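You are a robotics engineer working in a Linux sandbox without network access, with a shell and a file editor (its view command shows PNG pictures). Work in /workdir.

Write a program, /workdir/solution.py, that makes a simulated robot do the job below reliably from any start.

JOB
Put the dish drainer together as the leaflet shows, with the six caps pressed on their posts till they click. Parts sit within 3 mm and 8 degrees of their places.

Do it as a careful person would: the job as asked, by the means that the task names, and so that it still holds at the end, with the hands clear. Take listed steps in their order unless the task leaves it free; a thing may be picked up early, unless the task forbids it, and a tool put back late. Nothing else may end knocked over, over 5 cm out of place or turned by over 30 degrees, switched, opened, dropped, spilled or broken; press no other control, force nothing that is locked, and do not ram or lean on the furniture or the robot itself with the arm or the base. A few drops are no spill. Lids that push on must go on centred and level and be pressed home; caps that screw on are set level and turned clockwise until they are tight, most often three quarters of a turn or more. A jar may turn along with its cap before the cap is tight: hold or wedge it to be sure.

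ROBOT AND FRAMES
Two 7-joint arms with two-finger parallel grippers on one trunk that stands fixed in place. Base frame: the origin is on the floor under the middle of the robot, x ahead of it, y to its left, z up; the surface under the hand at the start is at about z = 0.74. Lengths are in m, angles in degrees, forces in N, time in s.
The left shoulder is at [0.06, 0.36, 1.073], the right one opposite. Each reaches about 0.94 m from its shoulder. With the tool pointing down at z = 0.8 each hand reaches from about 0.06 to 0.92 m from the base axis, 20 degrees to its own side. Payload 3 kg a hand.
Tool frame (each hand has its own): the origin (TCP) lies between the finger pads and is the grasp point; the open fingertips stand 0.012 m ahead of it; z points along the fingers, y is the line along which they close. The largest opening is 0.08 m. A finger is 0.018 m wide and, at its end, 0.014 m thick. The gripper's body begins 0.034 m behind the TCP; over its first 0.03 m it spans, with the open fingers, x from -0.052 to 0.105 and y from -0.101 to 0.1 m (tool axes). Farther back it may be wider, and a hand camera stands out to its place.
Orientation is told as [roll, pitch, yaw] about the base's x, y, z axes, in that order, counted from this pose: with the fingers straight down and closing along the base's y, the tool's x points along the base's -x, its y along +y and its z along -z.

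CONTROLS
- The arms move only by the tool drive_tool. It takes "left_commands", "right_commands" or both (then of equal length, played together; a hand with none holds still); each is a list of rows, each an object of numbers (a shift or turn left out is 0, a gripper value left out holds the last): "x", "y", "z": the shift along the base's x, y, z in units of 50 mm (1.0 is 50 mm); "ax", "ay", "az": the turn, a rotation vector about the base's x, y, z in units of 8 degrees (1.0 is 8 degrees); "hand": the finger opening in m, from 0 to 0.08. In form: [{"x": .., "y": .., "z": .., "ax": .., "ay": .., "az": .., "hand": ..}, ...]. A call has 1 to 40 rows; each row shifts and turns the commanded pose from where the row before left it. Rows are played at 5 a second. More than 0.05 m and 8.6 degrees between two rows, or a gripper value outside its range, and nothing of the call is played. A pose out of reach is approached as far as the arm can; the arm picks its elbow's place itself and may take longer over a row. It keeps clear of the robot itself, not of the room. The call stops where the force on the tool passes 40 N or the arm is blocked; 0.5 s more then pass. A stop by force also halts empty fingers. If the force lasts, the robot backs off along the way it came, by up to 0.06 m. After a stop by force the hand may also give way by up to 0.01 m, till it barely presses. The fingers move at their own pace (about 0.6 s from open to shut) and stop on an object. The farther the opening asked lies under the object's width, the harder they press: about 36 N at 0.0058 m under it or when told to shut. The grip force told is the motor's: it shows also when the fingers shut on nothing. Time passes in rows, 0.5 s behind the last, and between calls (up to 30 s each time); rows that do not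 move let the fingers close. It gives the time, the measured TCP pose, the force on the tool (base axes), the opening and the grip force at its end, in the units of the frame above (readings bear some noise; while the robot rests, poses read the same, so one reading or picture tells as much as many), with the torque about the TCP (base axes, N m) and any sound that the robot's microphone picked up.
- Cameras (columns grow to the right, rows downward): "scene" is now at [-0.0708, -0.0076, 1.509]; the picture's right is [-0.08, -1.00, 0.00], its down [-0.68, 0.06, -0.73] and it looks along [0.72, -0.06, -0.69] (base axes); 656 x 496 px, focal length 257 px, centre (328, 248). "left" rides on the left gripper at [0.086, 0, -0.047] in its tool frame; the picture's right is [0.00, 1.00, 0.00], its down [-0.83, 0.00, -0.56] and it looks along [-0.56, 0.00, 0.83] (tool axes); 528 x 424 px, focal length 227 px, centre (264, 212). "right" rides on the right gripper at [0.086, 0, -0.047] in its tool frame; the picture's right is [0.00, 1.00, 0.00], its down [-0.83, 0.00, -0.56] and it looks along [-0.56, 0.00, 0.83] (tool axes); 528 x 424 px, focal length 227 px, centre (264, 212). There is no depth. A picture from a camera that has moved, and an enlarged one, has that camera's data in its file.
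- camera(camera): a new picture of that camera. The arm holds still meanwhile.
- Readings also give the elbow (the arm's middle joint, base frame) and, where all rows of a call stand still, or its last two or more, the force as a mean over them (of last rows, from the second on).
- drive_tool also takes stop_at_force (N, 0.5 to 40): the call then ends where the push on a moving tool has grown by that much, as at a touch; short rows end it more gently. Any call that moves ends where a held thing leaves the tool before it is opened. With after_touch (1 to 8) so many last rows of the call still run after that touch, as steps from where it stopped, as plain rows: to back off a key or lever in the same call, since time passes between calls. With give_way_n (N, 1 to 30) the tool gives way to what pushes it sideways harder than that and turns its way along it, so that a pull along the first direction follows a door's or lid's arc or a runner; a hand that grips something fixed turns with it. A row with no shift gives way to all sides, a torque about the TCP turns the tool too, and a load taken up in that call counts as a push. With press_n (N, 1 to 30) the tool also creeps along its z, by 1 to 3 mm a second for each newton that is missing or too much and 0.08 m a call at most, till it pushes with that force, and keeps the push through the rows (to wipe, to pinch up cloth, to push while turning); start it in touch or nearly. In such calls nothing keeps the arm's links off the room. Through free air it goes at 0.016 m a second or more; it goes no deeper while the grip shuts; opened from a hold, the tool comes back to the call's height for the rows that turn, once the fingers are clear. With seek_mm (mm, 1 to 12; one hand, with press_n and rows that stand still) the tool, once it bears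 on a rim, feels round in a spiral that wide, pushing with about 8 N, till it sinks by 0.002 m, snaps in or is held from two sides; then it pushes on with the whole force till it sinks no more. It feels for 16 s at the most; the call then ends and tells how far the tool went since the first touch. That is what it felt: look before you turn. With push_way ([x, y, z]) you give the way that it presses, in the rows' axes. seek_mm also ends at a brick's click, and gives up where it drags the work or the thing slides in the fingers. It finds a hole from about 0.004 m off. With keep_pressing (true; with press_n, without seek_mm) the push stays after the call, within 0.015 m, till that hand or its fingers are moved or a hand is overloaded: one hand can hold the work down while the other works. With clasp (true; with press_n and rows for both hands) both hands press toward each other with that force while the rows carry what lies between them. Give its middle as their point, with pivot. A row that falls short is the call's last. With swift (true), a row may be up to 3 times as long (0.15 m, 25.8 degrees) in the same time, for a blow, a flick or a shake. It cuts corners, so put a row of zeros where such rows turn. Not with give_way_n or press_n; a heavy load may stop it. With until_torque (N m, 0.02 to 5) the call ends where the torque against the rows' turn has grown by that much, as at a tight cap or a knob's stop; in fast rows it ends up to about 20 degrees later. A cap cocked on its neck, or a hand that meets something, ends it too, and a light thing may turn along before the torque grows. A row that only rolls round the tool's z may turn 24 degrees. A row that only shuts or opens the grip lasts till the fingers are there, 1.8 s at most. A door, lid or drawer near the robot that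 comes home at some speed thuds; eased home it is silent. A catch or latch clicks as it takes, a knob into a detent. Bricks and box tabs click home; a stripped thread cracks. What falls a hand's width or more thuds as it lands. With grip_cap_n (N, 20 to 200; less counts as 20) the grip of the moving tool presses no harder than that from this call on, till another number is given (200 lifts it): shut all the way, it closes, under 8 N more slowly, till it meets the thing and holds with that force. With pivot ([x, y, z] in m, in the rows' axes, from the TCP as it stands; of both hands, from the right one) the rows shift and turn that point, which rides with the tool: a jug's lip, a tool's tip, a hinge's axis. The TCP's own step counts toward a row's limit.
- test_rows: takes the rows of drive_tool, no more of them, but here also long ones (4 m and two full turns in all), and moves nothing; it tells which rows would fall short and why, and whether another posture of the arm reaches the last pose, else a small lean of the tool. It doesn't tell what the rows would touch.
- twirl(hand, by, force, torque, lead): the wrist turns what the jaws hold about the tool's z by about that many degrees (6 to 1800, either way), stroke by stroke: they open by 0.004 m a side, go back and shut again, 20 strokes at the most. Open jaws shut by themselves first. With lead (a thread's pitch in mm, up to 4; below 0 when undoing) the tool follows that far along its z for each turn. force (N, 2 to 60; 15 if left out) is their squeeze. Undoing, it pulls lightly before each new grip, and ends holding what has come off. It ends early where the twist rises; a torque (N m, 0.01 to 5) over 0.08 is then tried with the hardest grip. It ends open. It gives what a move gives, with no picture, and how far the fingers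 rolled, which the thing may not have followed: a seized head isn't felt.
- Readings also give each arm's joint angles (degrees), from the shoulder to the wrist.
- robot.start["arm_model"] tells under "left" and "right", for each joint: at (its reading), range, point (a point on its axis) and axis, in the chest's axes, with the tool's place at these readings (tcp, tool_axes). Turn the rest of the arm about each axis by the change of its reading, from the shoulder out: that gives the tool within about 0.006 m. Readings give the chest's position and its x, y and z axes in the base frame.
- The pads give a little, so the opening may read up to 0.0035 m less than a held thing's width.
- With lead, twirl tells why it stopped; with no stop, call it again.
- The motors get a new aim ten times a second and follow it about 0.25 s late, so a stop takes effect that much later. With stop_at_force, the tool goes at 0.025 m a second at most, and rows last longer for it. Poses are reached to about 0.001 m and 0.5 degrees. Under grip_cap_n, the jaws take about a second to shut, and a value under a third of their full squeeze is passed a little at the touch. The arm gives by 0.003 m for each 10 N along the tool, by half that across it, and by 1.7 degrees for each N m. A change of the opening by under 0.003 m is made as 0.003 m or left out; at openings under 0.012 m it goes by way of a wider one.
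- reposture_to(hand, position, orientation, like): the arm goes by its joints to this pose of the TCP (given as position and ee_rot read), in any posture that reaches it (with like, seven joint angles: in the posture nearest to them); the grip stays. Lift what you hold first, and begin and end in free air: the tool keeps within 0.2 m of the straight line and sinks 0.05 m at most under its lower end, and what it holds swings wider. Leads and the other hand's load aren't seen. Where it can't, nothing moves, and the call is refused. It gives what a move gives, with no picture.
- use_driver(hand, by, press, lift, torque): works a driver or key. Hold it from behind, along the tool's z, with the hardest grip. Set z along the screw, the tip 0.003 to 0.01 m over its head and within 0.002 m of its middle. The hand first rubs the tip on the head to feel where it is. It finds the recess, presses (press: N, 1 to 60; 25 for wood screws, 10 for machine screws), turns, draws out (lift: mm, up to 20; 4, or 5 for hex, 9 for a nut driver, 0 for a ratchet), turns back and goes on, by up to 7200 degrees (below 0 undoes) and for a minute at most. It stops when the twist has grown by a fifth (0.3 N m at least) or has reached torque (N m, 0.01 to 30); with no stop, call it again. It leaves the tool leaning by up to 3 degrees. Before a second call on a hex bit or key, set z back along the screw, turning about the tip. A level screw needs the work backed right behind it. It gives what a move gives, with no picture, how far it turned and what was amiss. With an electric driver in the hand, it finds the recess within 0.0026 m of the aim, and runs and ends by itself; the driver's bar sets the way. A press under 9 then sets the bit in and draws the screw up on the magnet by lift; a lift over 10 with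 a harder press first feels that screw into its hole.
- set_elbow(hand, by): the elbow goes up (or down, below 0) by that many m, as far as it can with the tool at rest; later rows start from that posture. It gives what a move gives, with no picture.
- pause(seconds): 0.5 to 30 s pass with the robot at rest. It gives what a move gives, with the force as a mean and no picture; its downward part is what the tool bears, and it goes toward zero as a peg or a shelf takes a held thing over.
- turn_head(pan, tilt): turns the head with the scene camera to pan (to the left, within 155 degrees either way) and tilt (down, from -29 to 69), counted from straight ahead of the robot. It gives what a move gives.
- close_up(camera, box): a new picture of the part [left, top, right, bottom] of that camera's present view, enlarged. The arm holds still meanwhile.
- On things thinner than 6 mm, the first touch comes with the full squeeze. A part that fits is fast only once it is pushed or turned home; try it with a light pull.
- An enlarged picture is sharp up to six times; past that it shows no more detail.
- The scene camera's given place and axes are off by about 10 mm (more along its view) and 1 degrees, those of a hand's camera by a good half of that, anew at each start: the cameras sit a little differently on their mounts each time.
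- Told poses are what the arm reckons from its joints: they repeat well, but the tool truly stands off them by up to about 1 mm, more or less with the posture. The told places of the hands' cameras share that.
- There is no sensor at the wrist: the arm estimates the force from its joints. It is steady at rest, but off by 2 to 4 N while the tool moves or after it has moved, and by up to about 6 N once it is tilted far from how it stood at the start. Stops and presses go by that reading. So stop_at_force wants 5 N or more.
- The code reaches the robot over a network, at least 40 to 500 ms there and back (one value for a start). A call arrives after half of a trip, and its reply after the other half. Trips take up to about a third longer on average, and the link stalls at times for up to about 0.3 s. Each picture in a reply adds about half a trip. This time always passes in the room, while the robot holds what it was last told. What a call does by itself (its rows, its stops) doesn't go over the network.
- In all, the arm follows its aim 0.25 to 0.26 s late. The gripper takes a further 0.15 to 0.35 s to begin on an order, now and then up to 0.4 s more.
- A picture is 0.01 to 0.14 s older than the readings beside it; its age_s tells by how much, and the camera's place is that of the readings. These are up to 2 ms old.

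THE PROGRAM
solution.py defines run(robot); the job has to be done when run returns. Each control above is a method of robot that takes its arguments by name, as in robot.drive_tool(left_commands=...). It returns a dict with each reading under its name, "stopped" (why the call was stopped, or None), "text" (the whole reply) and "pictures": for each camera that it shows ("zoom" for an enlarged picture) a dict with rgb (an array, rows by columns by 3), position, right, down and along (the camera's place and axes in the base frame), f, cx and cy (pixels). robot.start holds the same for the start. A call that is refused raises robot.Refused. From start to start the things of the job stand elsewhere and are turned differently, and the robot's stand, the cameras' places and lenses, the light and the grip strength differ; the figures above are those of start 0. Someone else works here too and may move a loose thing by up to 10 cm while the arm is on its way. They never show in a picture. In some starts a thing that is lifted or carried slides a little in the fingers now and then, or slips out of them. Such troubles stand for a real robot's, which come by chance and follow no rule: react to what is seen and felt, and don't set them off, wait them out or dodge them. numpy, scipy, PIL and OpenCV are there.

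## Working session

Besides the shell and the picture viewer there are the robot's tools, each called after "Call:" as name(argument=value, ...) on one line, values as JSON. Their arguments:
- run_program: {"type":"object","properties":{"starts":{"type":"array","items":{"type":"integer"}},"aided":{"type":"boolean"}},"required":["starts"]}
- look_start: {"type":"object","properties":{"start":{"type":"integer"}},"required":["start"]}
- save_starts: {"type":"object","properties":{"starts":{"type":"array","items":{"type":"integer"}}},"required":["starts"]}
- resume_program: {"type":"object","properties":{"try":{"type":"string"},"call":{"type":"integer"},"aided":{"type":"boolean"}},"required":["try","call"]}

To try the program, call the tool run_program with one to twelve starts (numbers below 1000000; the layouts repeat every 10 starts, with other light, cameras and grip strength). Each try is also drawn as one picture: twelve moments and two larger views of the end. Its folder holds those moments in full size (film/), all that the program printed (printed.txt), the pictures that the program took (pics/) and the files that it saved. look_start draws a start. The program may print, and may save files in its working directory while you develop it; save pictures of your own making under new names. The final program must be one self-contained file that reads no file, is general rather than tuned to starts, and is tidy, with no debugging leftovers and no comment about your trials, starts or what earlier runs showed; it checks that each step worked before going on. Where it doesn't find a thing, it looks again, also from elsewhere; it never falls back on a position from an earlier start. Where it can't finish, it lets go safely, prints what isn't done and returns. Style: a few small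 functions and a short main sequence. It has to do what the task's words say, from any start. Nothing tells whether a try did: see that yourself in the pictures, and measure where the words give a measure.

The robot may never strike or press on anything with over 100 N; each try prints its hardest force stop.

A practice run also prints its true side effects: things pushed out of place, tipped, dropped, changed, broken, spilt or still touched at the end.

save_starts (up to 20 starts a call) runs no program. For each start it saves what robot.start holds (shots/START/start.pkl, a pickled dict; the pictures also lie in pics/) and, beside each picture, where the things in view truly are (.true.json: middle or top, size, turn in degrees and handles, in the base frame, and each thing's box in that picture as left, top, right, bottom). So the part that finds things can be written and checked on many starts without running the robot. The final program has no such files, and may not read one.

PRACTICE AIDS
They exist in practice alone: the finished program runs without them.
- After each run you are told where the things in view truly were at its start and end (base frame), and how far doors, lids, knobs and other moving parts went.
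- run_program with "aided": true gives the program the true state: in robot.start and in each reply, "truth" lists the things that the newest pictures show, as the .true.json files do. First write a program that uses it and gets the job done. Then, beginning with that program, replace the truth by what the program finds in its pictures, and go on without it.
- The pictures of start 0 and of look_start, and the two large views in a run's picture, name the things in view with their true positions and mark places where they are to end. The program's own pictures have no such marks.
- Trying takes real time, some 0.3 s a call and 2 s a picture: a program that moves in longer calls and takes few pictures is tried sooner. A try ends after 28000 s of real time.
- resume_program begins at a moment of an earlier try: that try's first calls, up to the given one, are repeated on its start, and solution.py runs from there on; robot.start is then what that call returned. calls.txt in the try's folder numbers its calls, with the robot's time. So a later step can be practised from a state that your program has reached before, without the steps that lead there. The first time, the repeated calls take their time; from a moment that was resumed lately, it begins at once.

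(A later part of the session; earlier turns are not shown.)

```bash
cd /workdir; cat src/a_shapes.py src/b_vision.py
```

```text
"""Assembles the dish drainer: rails, caps, hoops, pegs, cutlery holder, divider.

Every part is found by fitting a model of its edges to pictures of the hand cameras. It is
measured again in the fingers just above its place, and once more after it has been let go.
Lengths are in m and angles in degrees; a pose is a 4 x 4 matrix.
"""
from dataclasses import dataclass, replace
from functools import cache
from itertools import product

import cv2
import numpy as np
from numpy.linalg import inv, norm
from scipy import ndimage
from scipy.spatial import ConvexHull, cKDTree
from scipy.spatial.transform import Rotation

TABLE = 0.740
TEAL, YELLOW, BROWN, CREAM, PLAIN, WOOD = range(6)
X, Y, UP = np.eye(3)


# ---------------------------------------------------------------- poses

def frame(x=0.0, y=0.0, z=0.0, yaw=0.0, pitch=0.0, roll=0.0):
    pose = np.eye(4)
    pose[:3, :3] = Rotation.from_euler("xyz", [roll, pitch, yaw], degrees=True).as_matrix()
    pose[:3, 3] = x, y, z
    return pose


def hand(x=0.0, y=0.0, z=0.0, yaw=0.0, pitch=0.0, roll=0.0):
    """A tool pose, its angles counted from fingers straight down."""
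    return frame(x, y, z, yaw, pitch, roll) @ np.diag([-1.0, 1.0, -1.0, 1.0])


def twist(step):
    """The pose of a shift and a rotation vector in radians."""
    pose = frame(*step[:3])
    pose[:3, :3] = Rotation.from_rotvec(step[3:]).as_matrix()
    return pose


def apply(pose, points):
    return np.asarray(points) @ pose[:3, :3].T + pose[:3, 3]


def raised(pose, height):
    pose = pose.copy()
    pose[2, 3] += height
    return pose


def at_height(pose, z):
    return raised(pose, z - pose[2, 3])


def heading(pose):
    return bearing((pose[1, 1], -pose[0, 1]))


def angle(a, b):
    return np.degrees(np.arccos(np.clip(a @ b, -1, 1)))


def tilt(pose):
    return angle(pose[:3, 2], UP)


def bearing(vector):
    return np.degrees(np.arctan2(vector[1], vector[0]))


def unit(vectors):
    return vectors / (norm(vectors, axis=-1, keepdims=True) + 1e-12)


def dot(a, b):
    return (a * b).sum(-1)


def thinned(rows, count):
    return rows[np.linspace(0, len(rows) - 1, min(len(rows), count)).astype(int)]


def along(corners, spacing):
    """Evenly spread points on a line of straight pieces, and the direction at each."""
    corners = np.asarray(corners, float)
    steps = np.diff(corners, axis=0)
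    ends = np.cumsum(norm(steps, axis=1))
    count = max(2, round(ends[-1] / spacing))
    at = (np.arange(count) + 0.5) * ends[-1] / count
    piece = np.searchsorted(ends, at)
    way = unit(steps[piece])
    return corners[piece + 1] - way * (ends[piece] - at)[:, None], way


# ---------------------------------------------------------------- edge models
# A shape is a function that lists the edges seen from an eye point. A row holds a point, the
# edge's direction, the way into the part, whether it is an outline, whether the inner side is
# the brighter one, and the part's colour.

def edge_rows(points, way, inward, outline, bright, colour):
    rows = np.zeros((len(points), 12))
    rows[:, 0:3], rows[:, 3:6], rows[:, 6:9] = points, way, inward
    rows[:, 9], rows[:, 10], rows[:, 11] = outline, bright, colour
    return rows


def placed(rows, pose):
    rows = rows.copy()
    rows[:, :9] = (rows[:, :9].reshape(-1, 3) @ pose[:3, :3].T).reshape(-1, 9)
    rows[:, :3] += pose[:3, 3]
    return rows


def creases(points, way, normals, inwards, colour):
    """Edges between two faces; a shallow one shows only as an outline."""
    sharp = dot(*normals) < 0.8

    def shape(eye):
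        first, second = (dot(normal, unit(eye - points)) > 0.02 for normal in normals)
        outline = first != second
        inward = np.where(first[:, None], *inwards)
        return edge_rows(points, way, inward, outline, 0, colour)[outline | (first & sharp)]
    return shape


def block(corners, colour, spacing=0.005):
    """A convex solid with flat faces."""
    corners = np.asarray(corners, float)
    hull, found = ConvexHull(corners), []
    for face, beside in enumerate(hull.neighbors):
        for other in beside[beside > face]:
            first, second = hull.equations[[face, other], :3]
            ends = corners[np.intersect1d(hull.simplices[face], hull.simplices[other])]
            if first @ second < 0.9999 and norm(ends[1] - ends[0]) > 0.0035:
                into = [unit(np.cross(a, np.cross(a, b))) for a, b in ((first, second), (second, first))]
                found += [(*row, first, second, *into) for row in zip(*along(ends, spacing))]
    found = np.array(found).transpose(1, 0, 2)
    return creases(found[0], found[1], found[2:4], found[4:6], colour)


def wire(corners, radius, colour, spacing=0.004):
    """The two outlines of a round rod."""
    points, way = along(corners, spacing)

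    def shape(eye):
        sight = eye - points
        across = sight - way * dot(sight, way)[:, None]
        shown = norm(across, axis=1) > np.maximum(2 * radius, 0.15 * norm(sight, axis=1))
        near = np.minimum(radius / (norm(across, axis=1, keepdims=True) + 1e-9), 1)
        side = np.cross(way, unit(across)) * np.sqrt(1 - near ** 2)
        outs = (near * unit(across) + sign * side for sign in (1, -1))
        return np.vstack([edge_rows(points + radius * out, way, -out, 1, 0, colour)[shown] for out in outs])
    return shape


def circle(count):
    turn = np.arange(count) * 2 * np.pi / count
    return np.c_[np.cos(turn), np.sin(turn), np.zeros(count)]


def lathe(profile, colour, x=0.0, y=0.0):
    """A turned solid, from (radius, height) pairs that run up its outside."""
    out, shapes = circle(20), []
    rings = [out * r + (x, y, z) for r, z in profile]
    way = np.cross(UP, out)
    for below, ring, above in zip(rings, rings[1:], rings[2:]):
        into = [unit(above - ring), unit(below - ring)]
        shapes.append(creases(ring, way, [np.cross(way, into[0]), np.cross(into[1], way)], into, colour))
    for (r, low), (same, high) in zip(profile, profile[1:]):
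        if r == same:
            shapes.append(wire([(x, y, low), (x, y, high)], r, colour, min(0.004, (high - low) / 5)))
    return joined(*shapes)


def marks(points, way, inward, colour):
    """Edges of a top face that is brighter than what lies beyond them."""
    rows = edge_rows(points, way, inward, 0, 1, colour)
    return lambda eye: rows[unit(eye - points)[:, 2] > 0.2]


def hole(y, z, radius, colour):
    out = circle(12)
    return marks(out * radius + (0, y, z), np.cross(UP, out), out, colour)


def rectangle(half_x, half_y, z, x=0.0, y=0.0, corner=0.0):
    """A closed, anticlockwise line round a rectangle with rounded corners."""
    turns = np.radians(np.add.outer([0, 90, 180, 270], [0, 30, 60, 90] if corner else [45]))
    signs = np.array([(1, 1), (-1, 1), (-1, -1), (1, -1)])[:, None]
    flat = signs * (half_x - corner, half_y - corner) + corner * np.dstack([np.cos(turns), np.sin(turns)])
    flat = flat.reshape(-1, 2) + (x, y)
    return np.c_[np.vstack([flat, flat[:1]]), np.full(len(flat) + 1, z)]


def brim(line, side, colour):
    """One edge of a wall's top; the top lies inside (1) or outside (-1) the line."""
    points, way = along(line, 0.005)
    return marks(points, way, side * np.cross(UP, way), colour)


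def joined(*shapes):
    return lambda eye: np.vstack([shape(eye) for shape in shapes])


def moved(shape, pose):
    back = inv(pose)
    return lambda eye: placed(shape(apply(back, eye)), pose)


def above(shape, height):
    """A shape without its hidden lower end."""
    def cut(eye):
        rows = shape(eye)
        return rows[rows[:, 2] > height]
    return cut


def unhidden(shape, spheres):
    """A shape without the edges that lie behind these spheres."""
    def cut(eye):
        rows, centres = shape(eye), spheres[:, :3] - eye
        sight = rows[:, :3] - eye
        depth = unit(sight) @ centres.T
        behind = (depth ** 2 > dot(centres, centres) - spheres[:, 3] ** 2) & (depth > 0)
        return rows[~(behind & (depth < norm(sight, axis=1)[:, None])).any(1)]
    return cut


def balls(corners, radius):
    """Spheres along a line: the coarse body of a part, for clearances."""
    points = np.vstack([corners[0], along(corners, max(radius, 0.004))[0], corners[-1]])
    return np.c_[points, np.full(len(points), radius)]


def lip(line, radius, colour):
    """The outline of a tray's rolled rim, except where the wall below it shows."""
    rod = wire(line, radius, colour, 0.008)

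    def shape(eye):
        rows = rod(eye)
        out = np.cross(rows[:, 3:6], UP)
        return rows[(dot(rows[:, 6:9], out) < 0) & (dot(unit(eye - rows[:, :3]), out) < 0.3)]
    return shape


# ---------------------------------------------------------------- the parts
# A part's origin is the middle of its foot, with the axes that it has in the finished drainer:
# x runs from the cup rail back to the plate rails, y along the rails, away from the socket.

RAIL_X = (0.078, 0.0, -0.072)
RAIL_Y, SHOULDER, RAIL_TOP, PAN_FLOOR = 0.039, 0.032, 0.046, 0.007
POSTS = [(x, RAIL_Y + y) for y in (0.103, -0.103) for x in RAIL_X]
HOOP_Y = 0.031 * np.arange(2.5, -3, -1)
PEG_Y = (-0.066, 0.0, 0.066)
SOCKET = (0.030, -0.1195)
PAN_RIM = rectangle(0.1016, 0.158, 0.0199, 0.0013, -0.0013, corner=0.012)


@dataclass(eq=False)
class Kind:
    name: str
    colour: int
    shape: object           # its edges
    body: np.ndarray        # spheres that fill it
    height: float
    period: int             # it looks the same after this turn about z; 0 if it is round
    freedom: tuple          # how far it may stand off a guess: mm along, degrees about x, y, z
    foot: float = TABLE + 0.004     # how high its foot is while it waits to be used
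    hidden: float = -1.0    # so much of it is hidden in its stand or its hole
    lead: float = 0.0       # how deep it goes in, from the first touch
    drop: float = 0.0       # how far above its place it may be let go
    grips: tuple = ()       # how to take it as it stands
    handles: tuple = ()     # where to take it if it has fallen
    rests: tuple = ()       # (pitch, roll) at which it may be set down, the best first
    outline: object = None  # the edges to search for, where they are others
    margin: float = 0.0025  # how far to both sides of an edge a search looks

    @property
    def size(self):
        return norm(np.ptp(self.body[:, :3], axis=0)) + 2 * self.body[:, 3].max()


@dataclass(eq=False)
class Grip:
    pose: np.ndarray        # of the tool, in the part's frame
    width: float
    opening: float
    cost: float = 0.0
    slide: float = 0.0      # the open jaws stand this far off the part and push it along as they shut
    fallen: bool = False    # it was made for a part that lies, and fits only that part's present pose

    @property
    def start(self):
        return self.pose @ frame(y=self.slide)

    @property
    def shutting(self):
        """The openings that the jaws pass through."""
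        return np.arange(self.opening, 0, -0.016)

    @property
    def loose(self):
        """The opening that lets the part go."""
        return self.width + 0.009


@dataclass(eq=False)
class Handle:
    centre: tuple
    width: float
    axis: np.ndarray        # a rod is taken across its axis, anything else along it
    rod: bool = False


def tip_depth(pitch):
    """How far the fingertips reach below the grasp point."""
    return 0.012 * np.cos(np.radians(pitch)) + 0.009 * abs(np.sin(np.radians(pitch)))


def rail_kind(name, colour, holes, radius):
    bores = [(y, radius) for y in holes] + [(y, 0.0048) for y in (-0.103, 0.103)]
    shape = joined(block(list(product((-0.011, 0.011), (-0.115, 0.115), (0, 0.014))), colour, 0.007),
                   *(hole(y, 0.014, r, colour) for y, r in bores))
    body = np.vstack([balls([(x, -0.108, 0.007), (x, 0.108, 0.007)], 0.007) for x in (-0.004, 0.004)])
    grips = [Grip(hand(0, y, 0.0025 + tip_depth(pitch), -90, pitch), 0.022, opening, abs(y - 0.025) * 50 + cost)
             for y in (0.025, 0.012, 0.038) for pitch in (0, 10, -10, 20) for opening, cost in ((0.036, 0), (0.028, 2))]
    handles = [Handle((0, y, 0.007), width, axis) for y in (-0.05, -0.025, 0, 0.025, 0.05)
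               for width, axis in ((0.022, X), (0.014, UP))]
    return Kind(name, colour, shape, body, 0.014, 180, (5, 5, 2, 0, 0, 3), lead=0.024, grips=grips,
                handles=handles, rests=((0, 0), (40, 0)))


def cap_kind():
    shape = joined(lathe([(0, 0), (0.009, 0), (0.009, 0.013), (0.007, 0.016), (0, 0.016)], TEAL),
                   moved(hole(0, 0, 0.0047, TEAL), frame(roll=180)))
    slides = [(0.026 + 2 * abs(slide), 5, slide) for slide in np.arange(-0.024, 0.025, 0.004)]
    grips = [Grip(hand(0, 0, 0.003 + tip_depth(pitch), 0, pitch), 0.018, *jaws)
             for jaws in [(0.032, 0, 0), (0.025, 2, 0), *slides] for pitch in range(-24, 49, 6)]
    grips += [Grip(hand(x, 0, z + tip_depth(pitch), 0, pitch), 0.018, opening, cost + 4 + 400 * z, slide)
              for opening, cost, slide in slides for pitch in range(-18, 19, 6)
              for x, z in ((-0.004, 0.003), (0.004, 0.003), (0, 0.009))]
    return Kind("cap", TEAL, shape, np.array([(0, 0, 0.008, 0.009)]), 0.016, 0, (5, 5, 3, 0, 0, 0),
                lead=0.010, grips=grips, handles=[Handle((0, 0, z), 0.018, UP, True) for z in (0.008, 0.012, 0.016)],
                rests=((0, 0), (28, 0), (90, 0), (118, 0)))


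def hoop_kind():
    bend = np.radians(np.linspace(0, 90, 10))
    half = [(0.039, 0, 0.018)] + [(0.0175 + 0.0215 * np.cos(a), 0, 0.067 + 0.0215 * np.sin(a)) for a in bend]
    line = half + [(-x, y, z) for x, y, z in half[::-1]]
    collar = [(0, 0.012), (0.006, 0.012), (0.006, 0.015), (0.0045, 0.0165)]
    tenon = [(0, 0), (0.003, 0), (0.003, 0.005)]
    shape = joined(wire(line, 0.0035, TEAL), *(lathe(end, TEAL, x) for end in (collar, tenon) for x in (-0.039, 0.039)))
    body = np.vstack([balls(line, 0.0035)] + [balls([(x, 0, 0.003), (x, 0, 0.014)], 0.003) for x in (-0.039, 0.039)])
    grips = [Grip(frame(z=0.0885, roll=roll) @ hand(pitch=pitch), 0.007, 0.024)
             for roll in range(-28, 29, 7) for pitch in range(-21, 22, 7)]
    handles = [Handle((x, 0, z), 0.007, UP, True) for x in (-0.039, 0.039) for z in (0.063, 0.05, 0.035)]
    return Kind("hoop", TEAL, shape, body, 0.092, 180, (5, 5, 1, 2, 0.3, 3), TABLE + 0.005, 0.0115, 0.012, 0.004, grips,
                [*handles, Handle((0, 0, 0.0885), 0.007, X, True)], ((0, 90), (0, 60), (0, 30)))


def peg_kind():
    shape = joined(lathe([(0, 0), (0.0035, 0), (0.0045, 0.001), (0.0045, 0.006)], YELLOW),
                   lathe([(0, 0.012), (0.0075, 0.012), (0.0075, 0.11), (0.0045, 0.113), (0, 0.113)], YELLOW))
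    grips = [Grip(hand(0, 0, 0.098, 0, pitch), 0.015, 0.03) for pitch in range(-30, 31, 6)]
    return Kind("peg", YELLOW, shape, balls([(0, 0, 0.0075), (0, 0, 0.1055)], 0.0075), 0.113, 0, (5, 5, 0.5, 0.7, 0.7, 0),
                TABLE + 0.005, 0.0115, 0.012, 0.0, grips, [Handle((0, 0, z), 0.015, UP, True) for z in (0.098, 0.08, 0.06, 0.04)],
                ((90, 0), (60, 0), (30, 0)))


def holder_kind():
    shape = joined(block(np.vstack([rectangle(0.044, 0.027, z, corner=0.004)[1:] for z in (0, 0.085)]), TEAL),
                   brim(rectangle(0.0415, 0.0245, 0.085, corner=0.002), -1, TEAL))
    body = np.vstack([balls(rectangle(0.041, 0.024, z), 0.003) for z in np.linspace(0.003, 0.082, 8)])
    grips = [Grip(hand(0, 0, z, 0, pitch), 0.054, 0.072, (z - 0.078) * 100)
             for z in (0.078, 0.083) for pitch in range(-35, 36, 7)]
    grips += [Grip(hand(0.0427, 0, 0.079, yaw, pitch), 0.003, 0.016, 2)
              for yaw in (-90, 90) for pitch in range(-28, 29, 7)]
    handles = [Handle((x, 0, z), 0.054, Y) for x in (-0.033, 0.033) for z in (0.012, 0.073)]
    handles += [Handle((x, y, 0.078), 0.003, X) for x in (-0.0427, 0.0427) for y in (-0.008, 0, 0.008)]
    return Kind("holder", TEAL, shape, body, 0.085, 180, (5, 5, 1, 0, 0, 5), lead=0.020, drop=0.012, grips=grips,
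                handles=handles, rests=((0, 0), (25, 0), (0, 22), (90, 0), (112, 0)))


def divider_kind():
    face = [(0.021, 0), (0.023, 0.002), (0.023, 0.085), (0.014, 0.101)]
    shape = block([(x, side * y, z) for x in (-0.002, 0.002) for side in (-1, 1) for y, z in face], CREAM, 0.003)
    body = np.vstack([balls([(0, y, 0.002), (0, y, 0.099 if abs(y) < 0.02 else 0.085)], 0.002)
                      for y in (-0.021, -0.011, 0, 0.011, 0.021)])
    grips = [Grip(hand(0, 0, 0.082, 0, pitch), 0.046, 0.062) for pitch in range(-35, 36, 7)]
    return Kind("divider", CREAM, shape, body, 0.101, 180, (5, 5, 1, 1, 2, 3), hidden=0.022, lead=0.082, drop=0.045,
                grips=grips, handles=[Handle((0, 0, 0.08), 0.046, Y), Handle((0, 0, 0.065), 0.046, Y), Handle((0, 0, 0.09), 0.004, X)],
                rests=((90, 0), (60, 0), (30, 0)))


def pin(x, y, foot):
    return lathe([(0.0045, foot), (0.0045, 0.0545), (0.003, 0.056), (0, 0.056)], CREAM, x, y)


def post(x, y):
    return joined(lathe([(0, 0.007), (0.009, 0.007), (0.009, 0.032), (0.0045, 0.032)], CREAM, x, y), pin(x, y, 0.033))


def pan_kind():
    socket = joined(brim(rectangle(0.0446, 0.0276, 0.0272, *SOCKET), -1, CREAM),
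                    brim(rectangle(0.0478, 0.0308, 0.0272, *SOCKET, corner=0.003), 1, CREAM))
    body = np.vstack([balls(PAN_RIM, 0.002), balls(rectangle(0.046, 0.029, 0.025, *SOCKET), 0.002)]
                     + [balls([(x, y, 0.012), (x, y, 0.024)], 0.009) for x, y in POSTS]
                     + [balls([(x, y, 0.034), (x, y, 0.0515)], 0.0045) for x, y in POSTS])
    return Kind("pan", CREAM, joined(socket, *(post(x, y) for x, y in POSTS)), body, 0.02, 360, (5, 5, 1, 0, 0, 3),
                TABLE + 0.001, outline=lip(PAN_RIM, 0.002, PLAIN), margin=0.007)


PLATE_RAIL = rail_kind("plate rail", YELLOW, HOOP_Y, 0.0034)
CUP_RAIL = rail_kind("cup rail", BROWN, PEG_Y, 0.0047)
RAILS = PLATE_RAIL, CUP_RAIL
CAP, HOOP, PEG, HOLDER, DIVIDER, PAN = cap_kind(), hoop_kind(), peg_kind(), holder_kind(), divider_kind(), pan_kind()
MAT = Kind("mat", PLAIN, joined(block(list(product((-0.169, 0.169), (-0.139, 0.139), (0, 0.012))), PLAIN, 0.009),
                                brim(rectangle(0.166, 0.136, 0.012), -1, PLAIN)),
           balls(rectangle(0.1675, 0.1375, 0.0103), 0.0017), 0.012, 180, (5, 5, 0.5, 0, 0, 3),
           TABLE + 0.001, margin=0.007)


# ---------------------------------------------------------------- seeing

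def ramp(value, low, high):
    return np.clip((value - low) / (high - low), 0, 1)


def colour_maps(rgb):
    """How well each pixel matches each of the six colours."""
    red, green, blue = np.log(rgb + 4).transpose(2, 0, 1)
    warm, gold = red - green, green - blue
    wood = ramp(warm + gold, 0.45, 0.7)
    yellow = ramp(gold - warm, 0.17, 0.33) * ramp(warm, 0.0, 0.1) * ramp(gold, 0.35, 0.5) * ramp(green, 3.2, 3.8)
    glaring = ramp(gold - warm, 0.0, 0.12) * ramp(warm + gold, 0.15, 0.4) * ramp(green, 3.8, 4.6)
    return np.stack([
        np.maximum(ramp(warm, -0.15, -0.4), 0.45 * ramp(warm, -0.03, -0.13) * ramp(gold - warm, 0.05, 0.15)),
        np.maximum(yellow, 0.45 * glaring),
        ramp(gold - warm, 0.09, 0.0) * np.maximum(ramp(warm, 0.16, 0.3) * ramp(green, 2.7, 3.3), 0.45 * ramp(warm, 0.0, 0.1)),
        ramp(warm, 0.3, 0.2) * ramp(warm, -0.2, -0.1) * ramp(gold, 0.55, 0.4) * ramp(green + 2 * gold, 4.5, 4.9),
        1 - wood, wood])


class View:
    """A picture of a hand camera, with the pose of the tool when it was taken."""

    def __init__(self, picture, arm):
        told = frame(*picture["position"])
        axes = np.column_stack([picture[axis] for axis in ("right", "down", "along")])
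        told[:3, :3] = Rotation.from_matrix(axes).as_matrix()
        self.arm, self.tool = arm, told @ inv(MOUNT)
        self.focal, self.centre = picture["f"], np.array([picture["cx"], picture["cy"]])
        self.rgb = cv2.GaussianBlur(picture["rgb"].astype(np.float32), (0, 0), 0.7)
        self.colours = colour_maps(self.rgb)
        self.size = np.array(self.rgb.shape[1::-1])
        self.clear = np.ones(self.rgb.shape[:2], np.uint8)
        for box in finger_boxes(arm.width + 0.002):
            corners = self.pixels(apply(self.tool, np.maximum(list(product(*box.T)), (0.004, -1, -1))))
            cv2.fillConvexPoly(self.clear, cv2.convexHull(corners.astype(np.int32)), 0)

    @property
    def camera(self):
        return self.tool @ self.arm.mount

    def pixels(self, points):
        local = apply(inv(self.camera), points)
        return self.centre + self.focal * local[..., :2] / np.maximum(local[..., 2:], 0.005)

    def cells(self, pixels):
        """Row and column of these pixels, and whether each is in the picture and off the fingers."""
        column, row = np.moveaxis(np.clip(pixels, 0, self.size - 1).astype(int), -1, 0)
        return row, column, ((pixels > 2) & (pixels < self.size - 2)).all(-1) & (self.clear[row, column] > 0)

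    def colour_at(self, points, colour):
        row, column, seen = self.cells(self.pixels(points))
        return self.colours[colour, row, column] * seen, seen

    def cover(self, spheres):
        """Leaves what these spheres hide out of all searches."""
        for pixel, depth, radius in zip(self.pixels(spheres[:, :3]), apply(inv(self.camera), spheres[:, :3])[:, 2], spheres[:, 3]):
            if depth > 0.02:
                cv2.circle(self.clear, pixel.astype(int).tolist(), int(self.focal * radius / depth) + 1, 0, -1)

    def edges_of(self, shape, pose):
        return moved(shape, pose)(self.camera[:3, 3])

    def trace(self, rows, reach):
        """Looks across each model edge for the real one, about `reach` far.

        Gives the model points in view, for each the plane through the camera and the edge found
        (its normal, in camera axes), and how sure each find is.
        """
        rows = rows[self.cells(self.pixels(rows[:, :3]))[2]]
        points = rows[:, :3]
        if not len(rows):
            return points, points, np.zeros(0)
        start = self.pixels(points)
        way = unit(self.pixels(points + 1e-4 * rows[:, 3:6]) - start)
        across = way[:, ::-1] * (-1, 1)
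        across *= np.where(dot(across, self.pixels(points + 1e-4 * rows[:, 6:9]) - start) < 0, -1, 1)[:, None]
        spread = np.clip(reach * self.focal / apply(inv(self.camera), points)[:, 2], 1.2, 30)
        steps = np.arange(-round(2.4 * spread.max()) - 4, round(2.4 * spread.max()) + 5) / 2
        line = start[:, None] + steps[:, None] * across[:, None]
        strip = sum(cv2.remap(self.rgb, (line + side * way[:, None] - 0.5).astype(np.float32), None,
                              cv2.INTER_LINEAR, borderMode=cv2.BORDER_REPLICATE) for side in (-1, 0, 1)) / 3
        row, column, seen = self.cells(line)
        match = self.colours[rows[:, 11:].astype(int), row, column]
        change = (strip[:, 2:] - strip[:, :-2])[:, 2:-2]
        deeper = np.minimum(np.arange(6, len(steps)) + round(self.focal / 120), len(steps) - 1)
        slope, inside, outside = norm(change, axis=2), np.maximum(match[:, 6:], match[:, deeper]), match[:, :-6]
        sure = ramp(inside, -0.05, 0.45) * ramp(slope, 2, 7) * seen[:, 3:-3]
        sure *= np.where((rows[:, 10:11] > 0) & (change.sum(2) < 0), 0, 1)
        sure[:, 1:-1] *= (slope[:, 1:-1] >= slope[:, 2:]) & (slope[:, 1:-1] > slope[:, :-2])
        sure[:, [0, -1]] = 0
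        merit = sure * np.sqrt(slope) * (1 + inside) * (1 - 0.75 * rows[:, 9:10] * outside)
        merit *= np.exp(-0.5 * (steps[3:-3] / spread[:, None]) ** 2)
        each, best = np.arange(len(rows)), merit.argmax(1).clip(1, merit.shape[1] - 2)
        before, peak, after = (slope[each, best + k] for k in (-1, 0, 1))
        offset = steps[3:-3][best] + np.clip(0.25 * (before - after) / np.minimum(before - 2 * peak + after, -1e-6), -1, 1)
        found = (start + offset[:, None] * across - self.centre) / self.focal
        return points, unit(np.c_[across, -dot(across, found)]), sure[each, best]


def misses(view, points, planes):
    """How far model points lie off their edges, and the size of a pixel at each."""
    local = apply(inv(view.camera), points)
    return dot(local, planes), local[:, 2] / view.focal


def weights(miss, pixel, sure, reach):
    return sure / (1 + (miss / np.maximum(0.35 * reach, 0.5 * pixel)) ** 2) ** 2 / (0.0002 ** 2 + pixel ** 2)


def leverage(view, points, planes, pivot):
    """How the misses grow with a twist of the points in the frame `pivot`."""
    normals = planes @ (inv(pivot) @ view.camera)[:3, :3].T
    return np.c_[normals, np.cross(apply(inv(pivot), points), normals)]


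def prior(freedom):
    """Weights for six spreads: three shifts in mm, three turns in degrees."""
    return (np.maximum(freedom, 1e-4) * np.repeat([0.001, np.pi / 180], 3)) ** -2.0


def support(views, shape, pose):
    """The share of a shape's edges in view that the pictures bear out."""
    hits = []
    for view in views:
        points, planes, sure = view.trace(view.edges_of(shape, pose), 0.0008)
        miss, pixel = misses(view, points, planes)
        hits += list(sure * (abs(miss) < np.maximum(0.0005, 0.8 * pixel)))
    return sum(hits) / (len(hits) + 6)


def fit(views, shape, pose, freedom, pivot=None, reach=0.003):
    """Moves a pose, as far as its freedom in the frame `pivot` lets it, onto the edges seen."""
    pivot = frame(*pose[:3, 3]) if pivot is None else pivot
    local, stiffness, total = inv(pivot) @ pose, prior(freedom), np.zeros(6)
    for now in np.geomspace(reach, 0.0006, 6):
        start = pose
        traces = [(view, *view.trace(view.edges_of(shape, pose), now)) for view in views]
        for _ in range(3):
            matrix, pull = np.diag(stiffness), stiffness * total
            for view, points, planes, sure in traces:
                points = apply(pose @ inv(start), points)
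                miss, pixel = misses(view, points, planes)
                lever = leverage(view, points, planes, pivot)
                weighted = lever.T * weights(miss, pixel, sure, now)
                matrix, pull = matrix + weighted @ lever, pull + weighted @ miss
            total = total - np.linalg.solve(matrix, pull)
            pose = pivot @ twist(total) @ local
    return pose, support(views, shape, pose)


def scores(views, shape, pose, shifts, margin):
    """Two scores for each shift of a pose, from the pixels `margin` to both sides of its edges.

    The first tells whether the part's colour ends at its outline, the second whether the
    picture changes across all of its edges.
    """
    total, count = 0.0, 0.0
    for view in views:
        rows = thinned(view.edges_of(shape, pose), 120)
        sight = rows[:, :3] - view.camera[:3, 3]
        step = unit(np.cross(rows[:, 3:6], sight))
        step *= (np.sign(dot(step, rows[:, 6:9])) * np.maximum(margin, 1.2 * norm(sight, axis=1) / view.focal))[:, None]
        inner, outer = (view.cells(view.pixels(rows[:, :3] + side * step + shifts[:, None])) for side in (1, -1))
        inside, outside = (view.colours[rows[:, 11].astype(int), row, column] for row, column, _ in (inner, outer))
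        change = norm(view.rgb[inner[:2]] - view.rgb[outer[:2]], axis=-1)
        counted = np.array([rows[:, 9], np.ones(len(rows))])[:, None]
        used = counted * (inner[2] & outer[2])
        total = total + (used * [inside - 0.8 * outside - 0.2, inside * ramp(change, 3, 30)]).sum(2)
        count = count + np.maximum(used.sum(2), 0.5 * counted.sum(2)) + 1
    return total / count


def grid(half, step):
    ticks = step * np.arange(-round(half / step), round(half / step) + 1)
    return np.array([(x, y, 0) for x in ticks for y in ticks])


def search(views, shape, poses, shifts, margin):
    """The best shift of each pose, as (score, pose), best first."""
    found = []
    for pose in poses:
        score = (0.6, 0.4) @ scores(views, shape, pose, shifts, margin)
        found.append((score.max(), frame(*shifts[score.argmax()]) @ pose))
    return sorted(found, key=lambda entry: -entry[0])
```

```bash
cd /workdir; cat src/c_arm.py src/d_find.py
```

```text
# ---------------------------------------------------------------- the arms

MOUNT = frame(0.0857, 0, -0.0476, pitch=-34.26) @ frame(yaw=90)
PALM = np.array([((-0.022, -0.102, -0.060), (0.022, 0.102, -0.034)),
                 ((-0.032, -0.102, -0.100), (0.032, 0.102, -0.060)),
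                 ((-0.052, -0.018, -0.085), (-0.020, 0.018, -0.038)),
                 ((0.020, -0.020, -0.110), (0.100, 0.020, -0.060)),
                 ((0.066, -0.021, -0.070), (0.110, 0.021, -0.034)),
                 ((-0.050, -0.050, -0.260), (0.050, 0.050, -0.100))])
FINGER = np.array([((-0.009, 0.000, -0.007), (0.009, 0.0155, 0.012)),
                   ((-0.011, 0.006, -0.017), (0.011, 0.022, -0.007)),
                   ((-0.012, 0.010, -0.036), (0.012, 0.029, -0.017))])
PALM_CORNERS = np.array([corner for box in PALM for corner in product(*box.T)])


class Trouble(Exception):
    """A step did not go as planned; `part` may no longer be where it was seen."""

    def __init__(self, text, part=None):
        super().__init__(text)
        self.part = part


def finger_boxes(opening):
    boxes = FINGER + (0, opening / 2, 0)
    return np.vstack([boxes, np.sort(boxes * (1, -1, 1), axis=1)])


def fingertips(tool, opening):
    """The height of the fingers' lowest corner."""
    boxes = finger_boxes(opening)
    return tool[2, 3] + np.minimum(*(boxes.transpose(1, 0, 2) * tool[2, :3])).sum(1).min()


def step_between(start, end):
    """The shift and the rotation vector, in degrees, from one pose to another."""
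    return end[:3, 3] - start[:3, 3], Rotation.from_matrix(end[:3, :3] @ start[:3, :3].T).as_rotvec(degrees=True)


def between(start, end, share):
    shift, turn = step_between(start, end)
    pose = frame(*start[:3, 3] + share * shift)
    pose[:3, :3] = Rotation.from_rotvec(share * turn, degrees=True).as_matrix() @ start[:3, :3]
    return pose


def distance(a, b):
    return norm(a[:3, 3] - b[:3, 3])


class Arm:
    """One arm: its readings, its commanded pose (`aim`), its camera and what it holds."""

    def __init__(self, robot, name, side):
        self.robot, self.name, self.side = robot, name, side
        self.shoulder = np.array([0.06, 0.36 * side, 1.073])
        self.home = hand(0.40, 0.42 * side, 1.02)
        self.mount, self.bias, self.wall = MOUNT, np.zeros(3), -1.0
        self.load = self.grip = self.hold = self.source = None
        self.refused, self.jams, self.snapped = [], 0, False
        self.note(robot.start)
        self.aim, self.opening = self.pose, 0.08

    def note(self, reply):
        roll, pitch, yaw = reply[f"{self.name}_ee_rot"]
        self.pose = hand(*reply[f"{self.name}_position"] + self.bias, yaw, pitch, roll)
        self.width, self.text = reply[f"{self.name}_width"], reply["text"]
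        self.snapped |= "snap" in reply["text"] or "click" in reply["text"]

    def rows(self, poses, pace, turning):
        rows = []
        for last, pose in zip([self.aim, *poses], poses):
            shift, turn = step_between(last, pose)
            count = int(max(norm(shift) / pace, norm(turn) / turning)) + 1
            values = np.r_[shift / 0.05, turn / 8] / count
            rows += [dict(zip(("x", "y", "z", "ax", "ay", "az"), values.tolist()), hand=self.opening)] * count
        return rows

    def drive(self, *poses, pace=0.04, **options):
        """Moves through these poses, `pace` m a row. True if it got to the last."""
        rows = self.rows([*poses, poses[-1]], pace, 7.5)
        for first in range(0, len(rows), 40):
            reply = self.robot.drive_tool(**{f"{self.name}_commands": rows[first:first + 40]}, **options)
            self.note(reply)
            if reply["stopped"]:
                self.aim = self.pose
                return False
        arrived = distance(self.pose, poses[-1]) < 0.015
        self.aim = poses[-1] if arrived else self.pose
        return arrived

    def could_drive(self, poses):
        reply = self.robot.test_rows(**{f"{self.name}_commands": self.rows(poses, 1.0, 90)})
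        if "every row is in reach" not in reply["text"]: log('  TEST', tdesc(poses[-1]), reply["text"][:400])
        return "every row is in reach" in reply["text"]

    def fingers(self, opening):
        self.opening = opening
        self.drive(self.aim, self.aim)

    def holding(self):
        return max(0.0012, self.grip.width - 0.0035) < self.width < self.grip.width + 0.0005

    def look(self, points=None):
        """A picture, enlarged around the points if any are given. It also tells where the tool is."""
        if points is None:
            picture = self.robot.camera(camera=self.name)["pictures"][self.name]
        else:
            whole = self.robot.start["pictures"][self.name]
            size = np.array(whole["rgb"].shape[1::-1])
            local = apply(inv(self.pose @ self.mount), points[:, :3])
            pixels = np.clip(size / 2 + whole["f"] * local[:, :2] / np.maximum(local[:, 2:], 0.01), 0, size)
            half = size / 2 * np.clip(((np.ptp(pixels, axis=0) + 70) / size).max(), 0.3, 1)
            centre = np.clip((pixels.min(0) + pixels.max(0)) / 2, half, size - half)
            box = np.r_[centre - half, centre + half].round().astype(int).tolist()
            picture = self.robot.close_up(camera=self.name, box=box)["pictures"]["zoom"]
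        view = View(picture, self)
        self.bias = self.bias + view.tool[:3, 3] - self.pose[:3, 3]
        self.pose = view.tool
        self.aim = between(self.aim, self.pose, 0.4 if distance(self.aim, self.pose) < 0.002 else 1.0)
        return view

    def wrist(self, pose):
        """Where the wrist's middle is, with the arm stretched toward this tool pose."""
        flange = apply(pose, (0, 0, -0.207))
        back = self.shoulder - flange
        return flange + 0.088 * unit(back - pose[:3, 2] * (back @ pose[:3, 2]))

    def spare_reach(self, pose):
        return 0.7194 - norm(self.wrist(pose) - self.shoulder)

    def wound(self, pose):
        """The angle of the last joint at this tool pose; it can go from -209 to 119."""
        x, y, _ = self.wrist(pose) - self.shoulder
        return (self.side * (heading(pose) - np.degrees(np.arctan2(y, x))) + 225) % 360 - 225

    def reaches(self, pose, spare=0.006):
        rightmost = min(apply(pose, PALM_CORNERS)[:, 1].min(), self.wrist(pose)[1] - 0.08)
        return (self.spare_reach(pose) > spare and -188 < self.wound(pose) < 98 and rightmost > self.wall
                and not any(distance(pose, other) < 0.03 and norm(pose - other) < 0.4 for other in self.refused))

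    def room(self, pose, opening, obstacles):
        """The least gap between the hand at this pose and the table or the spheres given."""
        local = apply(inv(pose), obstacles[:, :3])
        near = norm(local - (0, 0, -0.06), axis=1) < 0.17
        boxes, points = np.vstack([PALM, finger_boxes(opening)]), local[near, None]
        outside = np.maximum(np.maximum(boxes[:, 0] - points, points - boxes[:, 1]), 0)
        return min((norm(outside, axis=2) - obstacles[near, 3:]).min(initial=0.03),
                   (norm(obstacles[:, :3] - self.wrist(pose), axis=1) - obstacles[:, 3]).min(initial=1) - 0.07,
                   apply(pose, PALM_CORNERS)[:, 2].min() - TABLE - 0.006)


# ---------------------------------------------------------------- finding parts

@dataclass(eq=False)
class Part:
    kind: Kind
    pose: np.ndarray
    place: np.ndarray = None    # its pose in the pan's frame, once it is put in
    held: bool = False
    stray: bool = False         # it has left its first place and may lie in any way
    checked: bool = False       # it has just been looked at from all sides
    missing: bool = False       # it has to be looked for
    snapped: bool = False
    rested: int = 0             # how often it has been set down for a new grip

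    @property
    def shape(self):
        return self.kind.shape if self.stray else above(self.kind.shape, self.kind.hidden)

    @property
    def freedom(self):
        return (5, 5, 2, 1, 1, 5) if self.stray else self.kind.freedom

    @property
    def middle(self):
        return apply(self.pose, (0, 0, self.kind.height / 2))

    @property
    def body(self):
        return body_at(self.kind, self.pose)

    def spans(self, point):
        """Whether a point lies over this tray."""
        return (abs(apply(inv(self.pose), point)[:2]) < self.kind.body[:, :2].max(0)).all()


def body_at(kind, pose):
    return np.c_[apply(pose, kind.body[:, :3]), kind.body[:, 3]]


def gap(body, other):
    """The least gap between two sets of spheres."""
    apart, nearest = cKDTree(other[:, :3]).query(body[:, :3], k=[1, 2, 3, 4][:len(other)])
    return (apart - other[nearest, 3] - body[:, 3:]).min()


def outline_of(part):
    return part.kind.outline or part.shape


def snap(views, shape, pose, freedom):
    """Like `fit`, for a pose that may be so far off that wrong edges lie nearer."""
    poses = [pose @ frame(yaw=yaw) for yaw in ((0, -0.7, 0.7) if freedom[5] else (0,))]
    other = search(views, shape, poses, grid(0.004, 0.001), 0.001)[0][1]
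    near, far = (fit(views, shape, start, freedom, reach=0.002) for start in (pose, other))
    return far if far[1] > near[1] + 0.04 else near


def settle(views, part, pose):
    """A rough pose made exact, and how well the pictures bear it out, from 0 to 1."""
    pose = fit(views, outline_of(part), pose, part.freedom, reach=1.2 * part.kind.margin)[0]
    return snap(views, part.shape, pose, part.freedom)


def near_guess(views, part, half=0.012):
    """Like `settle`, for a part that may be some millimetres and degrees off its pose."""
    poses = [part.pose @ frame(yaw=yaw) for yaw in ((0, -3, 3) if part.kind.period else (0,))]
    return settle(views, part, search(views, outline_of(part), poses, grid(half, 0.0015), part.kind.margin)[0][1])


def likeness(views, part, pose, edges):
    """How sure it is, by edges and colour together, that the part is at this pose."""
    colour = scores(views, outline_of(part), pose, np.zeros((1, 3)), part.kind.margin)[0, 0]
    return np.sqrt(edges * max(colour, 0) / 0.8)


def gone(views, part):
    """Whether the pictures show most of a part's place, but not its colour there."""
    kind = part.kind
    core = apply(part.pose, thinned(kind.body[kind.body[:, 2] > kind.hidden, :3], 30))
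    match, seen = np.sum([view.colour_at(core, kind.colour) for view in views], axis=(0, 2))
    return seen > 0.5 * len(core) and match < 0.25 * seen


def guesses(views, part, spots, attitude):
    """Rough poses with their scores: the best in each small tile that has the right colour."""
    kind = part.kind
    core = apply(attitude, thinned(kind.body[kind.body[:, 2] > kind.hidden, :3], 12) * (0.97, 0.97, 1))
    match, seen = np.sum([view.colour_at(spots[:, None] + core, kind.colour) for view in views], axis=(0, 3))
    spots = spots[match > 0.5 * np.maximum(seen, 0.5 * len(core))]
    tiles, found = np.round(spots / (8 * kind.margin)), []
    for tile in np.unique(tiles, axis=0):
        inside = spots[(tiles == tile).all(1)]
        found += search(views, outline_of(part), [frame(*inside[0]) @ attitude], inside - inside[0], kind.margin)
    return found


def all_yaws(kind):
    return range(0, kind.period or 1, 4 if kind.body[:, :2].max() > 0.1 else 8)


def find(views, kind, centre, half, yaws, count=1, others=()):
    """Up to `count` upright parts of a kind within `half` of a point, apart from the others given."""
    model, spots = Part(kind, None), grid(half, 1.2 * kind.margin) + (*centre[:2], 0)
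    rough = [guess for yaw in yaws for guess in guesses(views, model, spots, frame(z=kind.foot, yaw=yaw))]
    tried, fitted = [], []
    for score, pose in sorted(rough, key=lambda guess: -guess[0]):
        if score > 0.2 and len(tried) < 3 * count + 3 and all(distance(pose, other) > 5 * kind.margin for other in tried):
            tried.append(pose)
            pose, edges = settle(views, model, pose)
            fitted.append((pose, likeness(views, model, pose, edges)))
    found = []
    for pose, sure in sorted(fitted, key=lambda entry: -entry[1]):
        if sure > 0.35 and all(gap(body_at(kind, pose), other.body) > -0.002 for other in [*found, *others]):
            found.append(Part(kind, pose))
    return found[:count]


def clouds(views, colour, centre, half):
    """The largest clumps of points over the table that have this colour from all sides."""
    flat = grid(half, 0.003) + (*centre[:2], 0)
    points = np.array([flat + (0, 0, z) for z in TABLE + np.arange(0.003, 0.15, 0.003)])
    match, seen = np.array([view.colour_at(points, colour) for view in views]).transpose(1, 0, 2, 3)
    count = seen.sum(0)
    filled = (count > 1) & ((np.log(np.maximum(match, 0.1)) * seen).sum(0) > -0.3 * count * (count - 1.5))
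    filled = filled.reshape(len(points), round(len(flat) ** 0.5), -1)
    labels = ndimage.label(ndimage.binary_dilation(filled, iterations=3))[0][filled]
    points = points[filled.reshape(count.shape)]
    return [points[labels == label] for label in np.argsort(-np.bincount(labels))[:4] if (labels == label).sum() > 10]


def aligned(model, cloud, turn):
    """The pose that lays model points onto a cloud of points, from a first turn."""
    pose, trees, ours, theirs = np.eye(4), (cKDTree(model), cKDTree(cloud)), model, cloud
    for _ in range(12):
        pose[:3, :3], pose[:3, 3] = turn, theirs.mean(0) - turn @ ours.mean(0)
        ours = np.vstack([model, model[trees[0].query(apply(inv(pose), cloud))[1]]])
        theirs = np.vstack([cloud[trees[1].query(apply(pose, model))[1]], cloud])
        left, _, right = np.linalg.svd((theirs - theirs.mean(0)).T @ (ours - ours.mean(0)) + 1e-6 * turn)
        turn = left @ np.diag([1, 1, np.linalg.det(left @ right)]) @ right
    return pose


def tumbled(views, part, half):
    """Rough poses for a part that may lie in any way within `half` of its last."""
    kind, rough, distinct = part.kind, [], []
    shifts = 0.003 * np.array(list(product((-1, 0, 1), repeat=3)))
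    for cloud in clouds(views, kind.colour, part.middle, half):
        poses = [aligned(thinned(kind.body[:, :3], 60), thinned(cloud, 200), turn)
                 for turn in Rotation.random(80, random_state=0).as_matrix()]
        rough += search(views, kind.shape, poses, shifts, 0.002)
    for _, pose in sorted(rough, key=lambda guess: -guess[0]):
        if all(distance(pose, other) > 0.006 or angle(pose[:3, 2], other[:3, 2]) > 20 for other in distinct):
            distinct.append(pose)
    return distinct[:10]


def rolled(kind, pose):
    """A long part turned about its length, so that it lies on its foot or on a side."""
    length = pose[:3, 1]
    level = frame(*apply(pose, (0, 0, kind.height / 2)), heading(pose), 0, 90 - angle(length, UP))
    return [level @ frame(pitch=pitch) @ frame(z=-kind.height / 2) for pitch in (0, 90, -90)]


def find_stray(views, part, half):
    """The likeliest pose of a part that may lie in any way within `half` of its last, and how sure it is."""
    kind, found = part.kind, []
    poses = [part.pose, *tumbled(views, part, half)]
    if kind in RAILS:
        poses = [other for pose in poses[:4] for other in rolled(kind, pose)]
    poses += [other.pose for other in find(views, kind, part.middle, half, all_yaws(kind), 2)]
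    for pose in poses:
        pose, edges = fit(views, kind.shape, fit(views, kind.shape, pose, (5, 5, 5, 15, 15, 15), reach=0.006)[0], (5,) * 6)
        favour = 1.0 if tilt(pose) > 25 else 1.25 if kind in (*RAILS, HOLDER) else 1.05
        found.append((pose, favour * likeness(views, part, pose, edges)))
    return max(found, key=lambda entry: entry[1])


def adjust(arm, parts, sightings):
    """Moves the camera's mount and the parts until all edges seen agree."""
    damping = np.concatenate([prior((5, 5, 5, 1, 1, 1))] + [prior(part.freedom) for part in parts])
    for reach in np.geomspace(0.02, 0.0006, 8):
        matrix, pull = np.diag(damping), np.zeros(len(damping))
        for view, number, local, planes, sure in sightings:
            points = apply(parts[number].pose, local)
            miss, pixel = misses(view, points, planes)
            lever = np.zeros((len(points), len(parts) + 1, 6))
            lever[:, 0] = -leverage(view, points, planes, view.camera)
            lever[:, number + 1] = leverage(view, points, planes, parts[number].pose)
            lever = lever.reshape(len(points), -1)
            weighted = lever.T * weights(miss, pixel, sure, reach)
            matrix, pull = matrix + weighted @ lever, pull + weighted @ miss
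        steps = -np.linalg.solve(matrix, pull).reshape(-1, 6)
        arm.mount = arm.mount @ twist(steps[0])
        for part, step in zip(parts, steps[1:]):
            part.pose = part.pose @ twist(step)


def calibrate(arm, views, parts):
    """Finds how the camera sits on the hand from views of the same parts from several sides."""
    for half in (0.015, 0.003):
        sightings = []
        for view, (number, part) in product(views, enumerate(parts)):
            pose, sure = near_guess([view], part, half)
            if sure > 0.5:
                points, planes, each = view.trace(view.edges_of(part.shape, pose), 0.0008)
                sightings.append((view, number, apply(inv(pose), points), planes, each))
        adjust(arm, parts, sightings)
    if np.mean([support(views, part.shape, part.pose) for part in parts]) < 0.4:
        raise Trouble(f"the {arm.name} camera's pictures do not agree")
```

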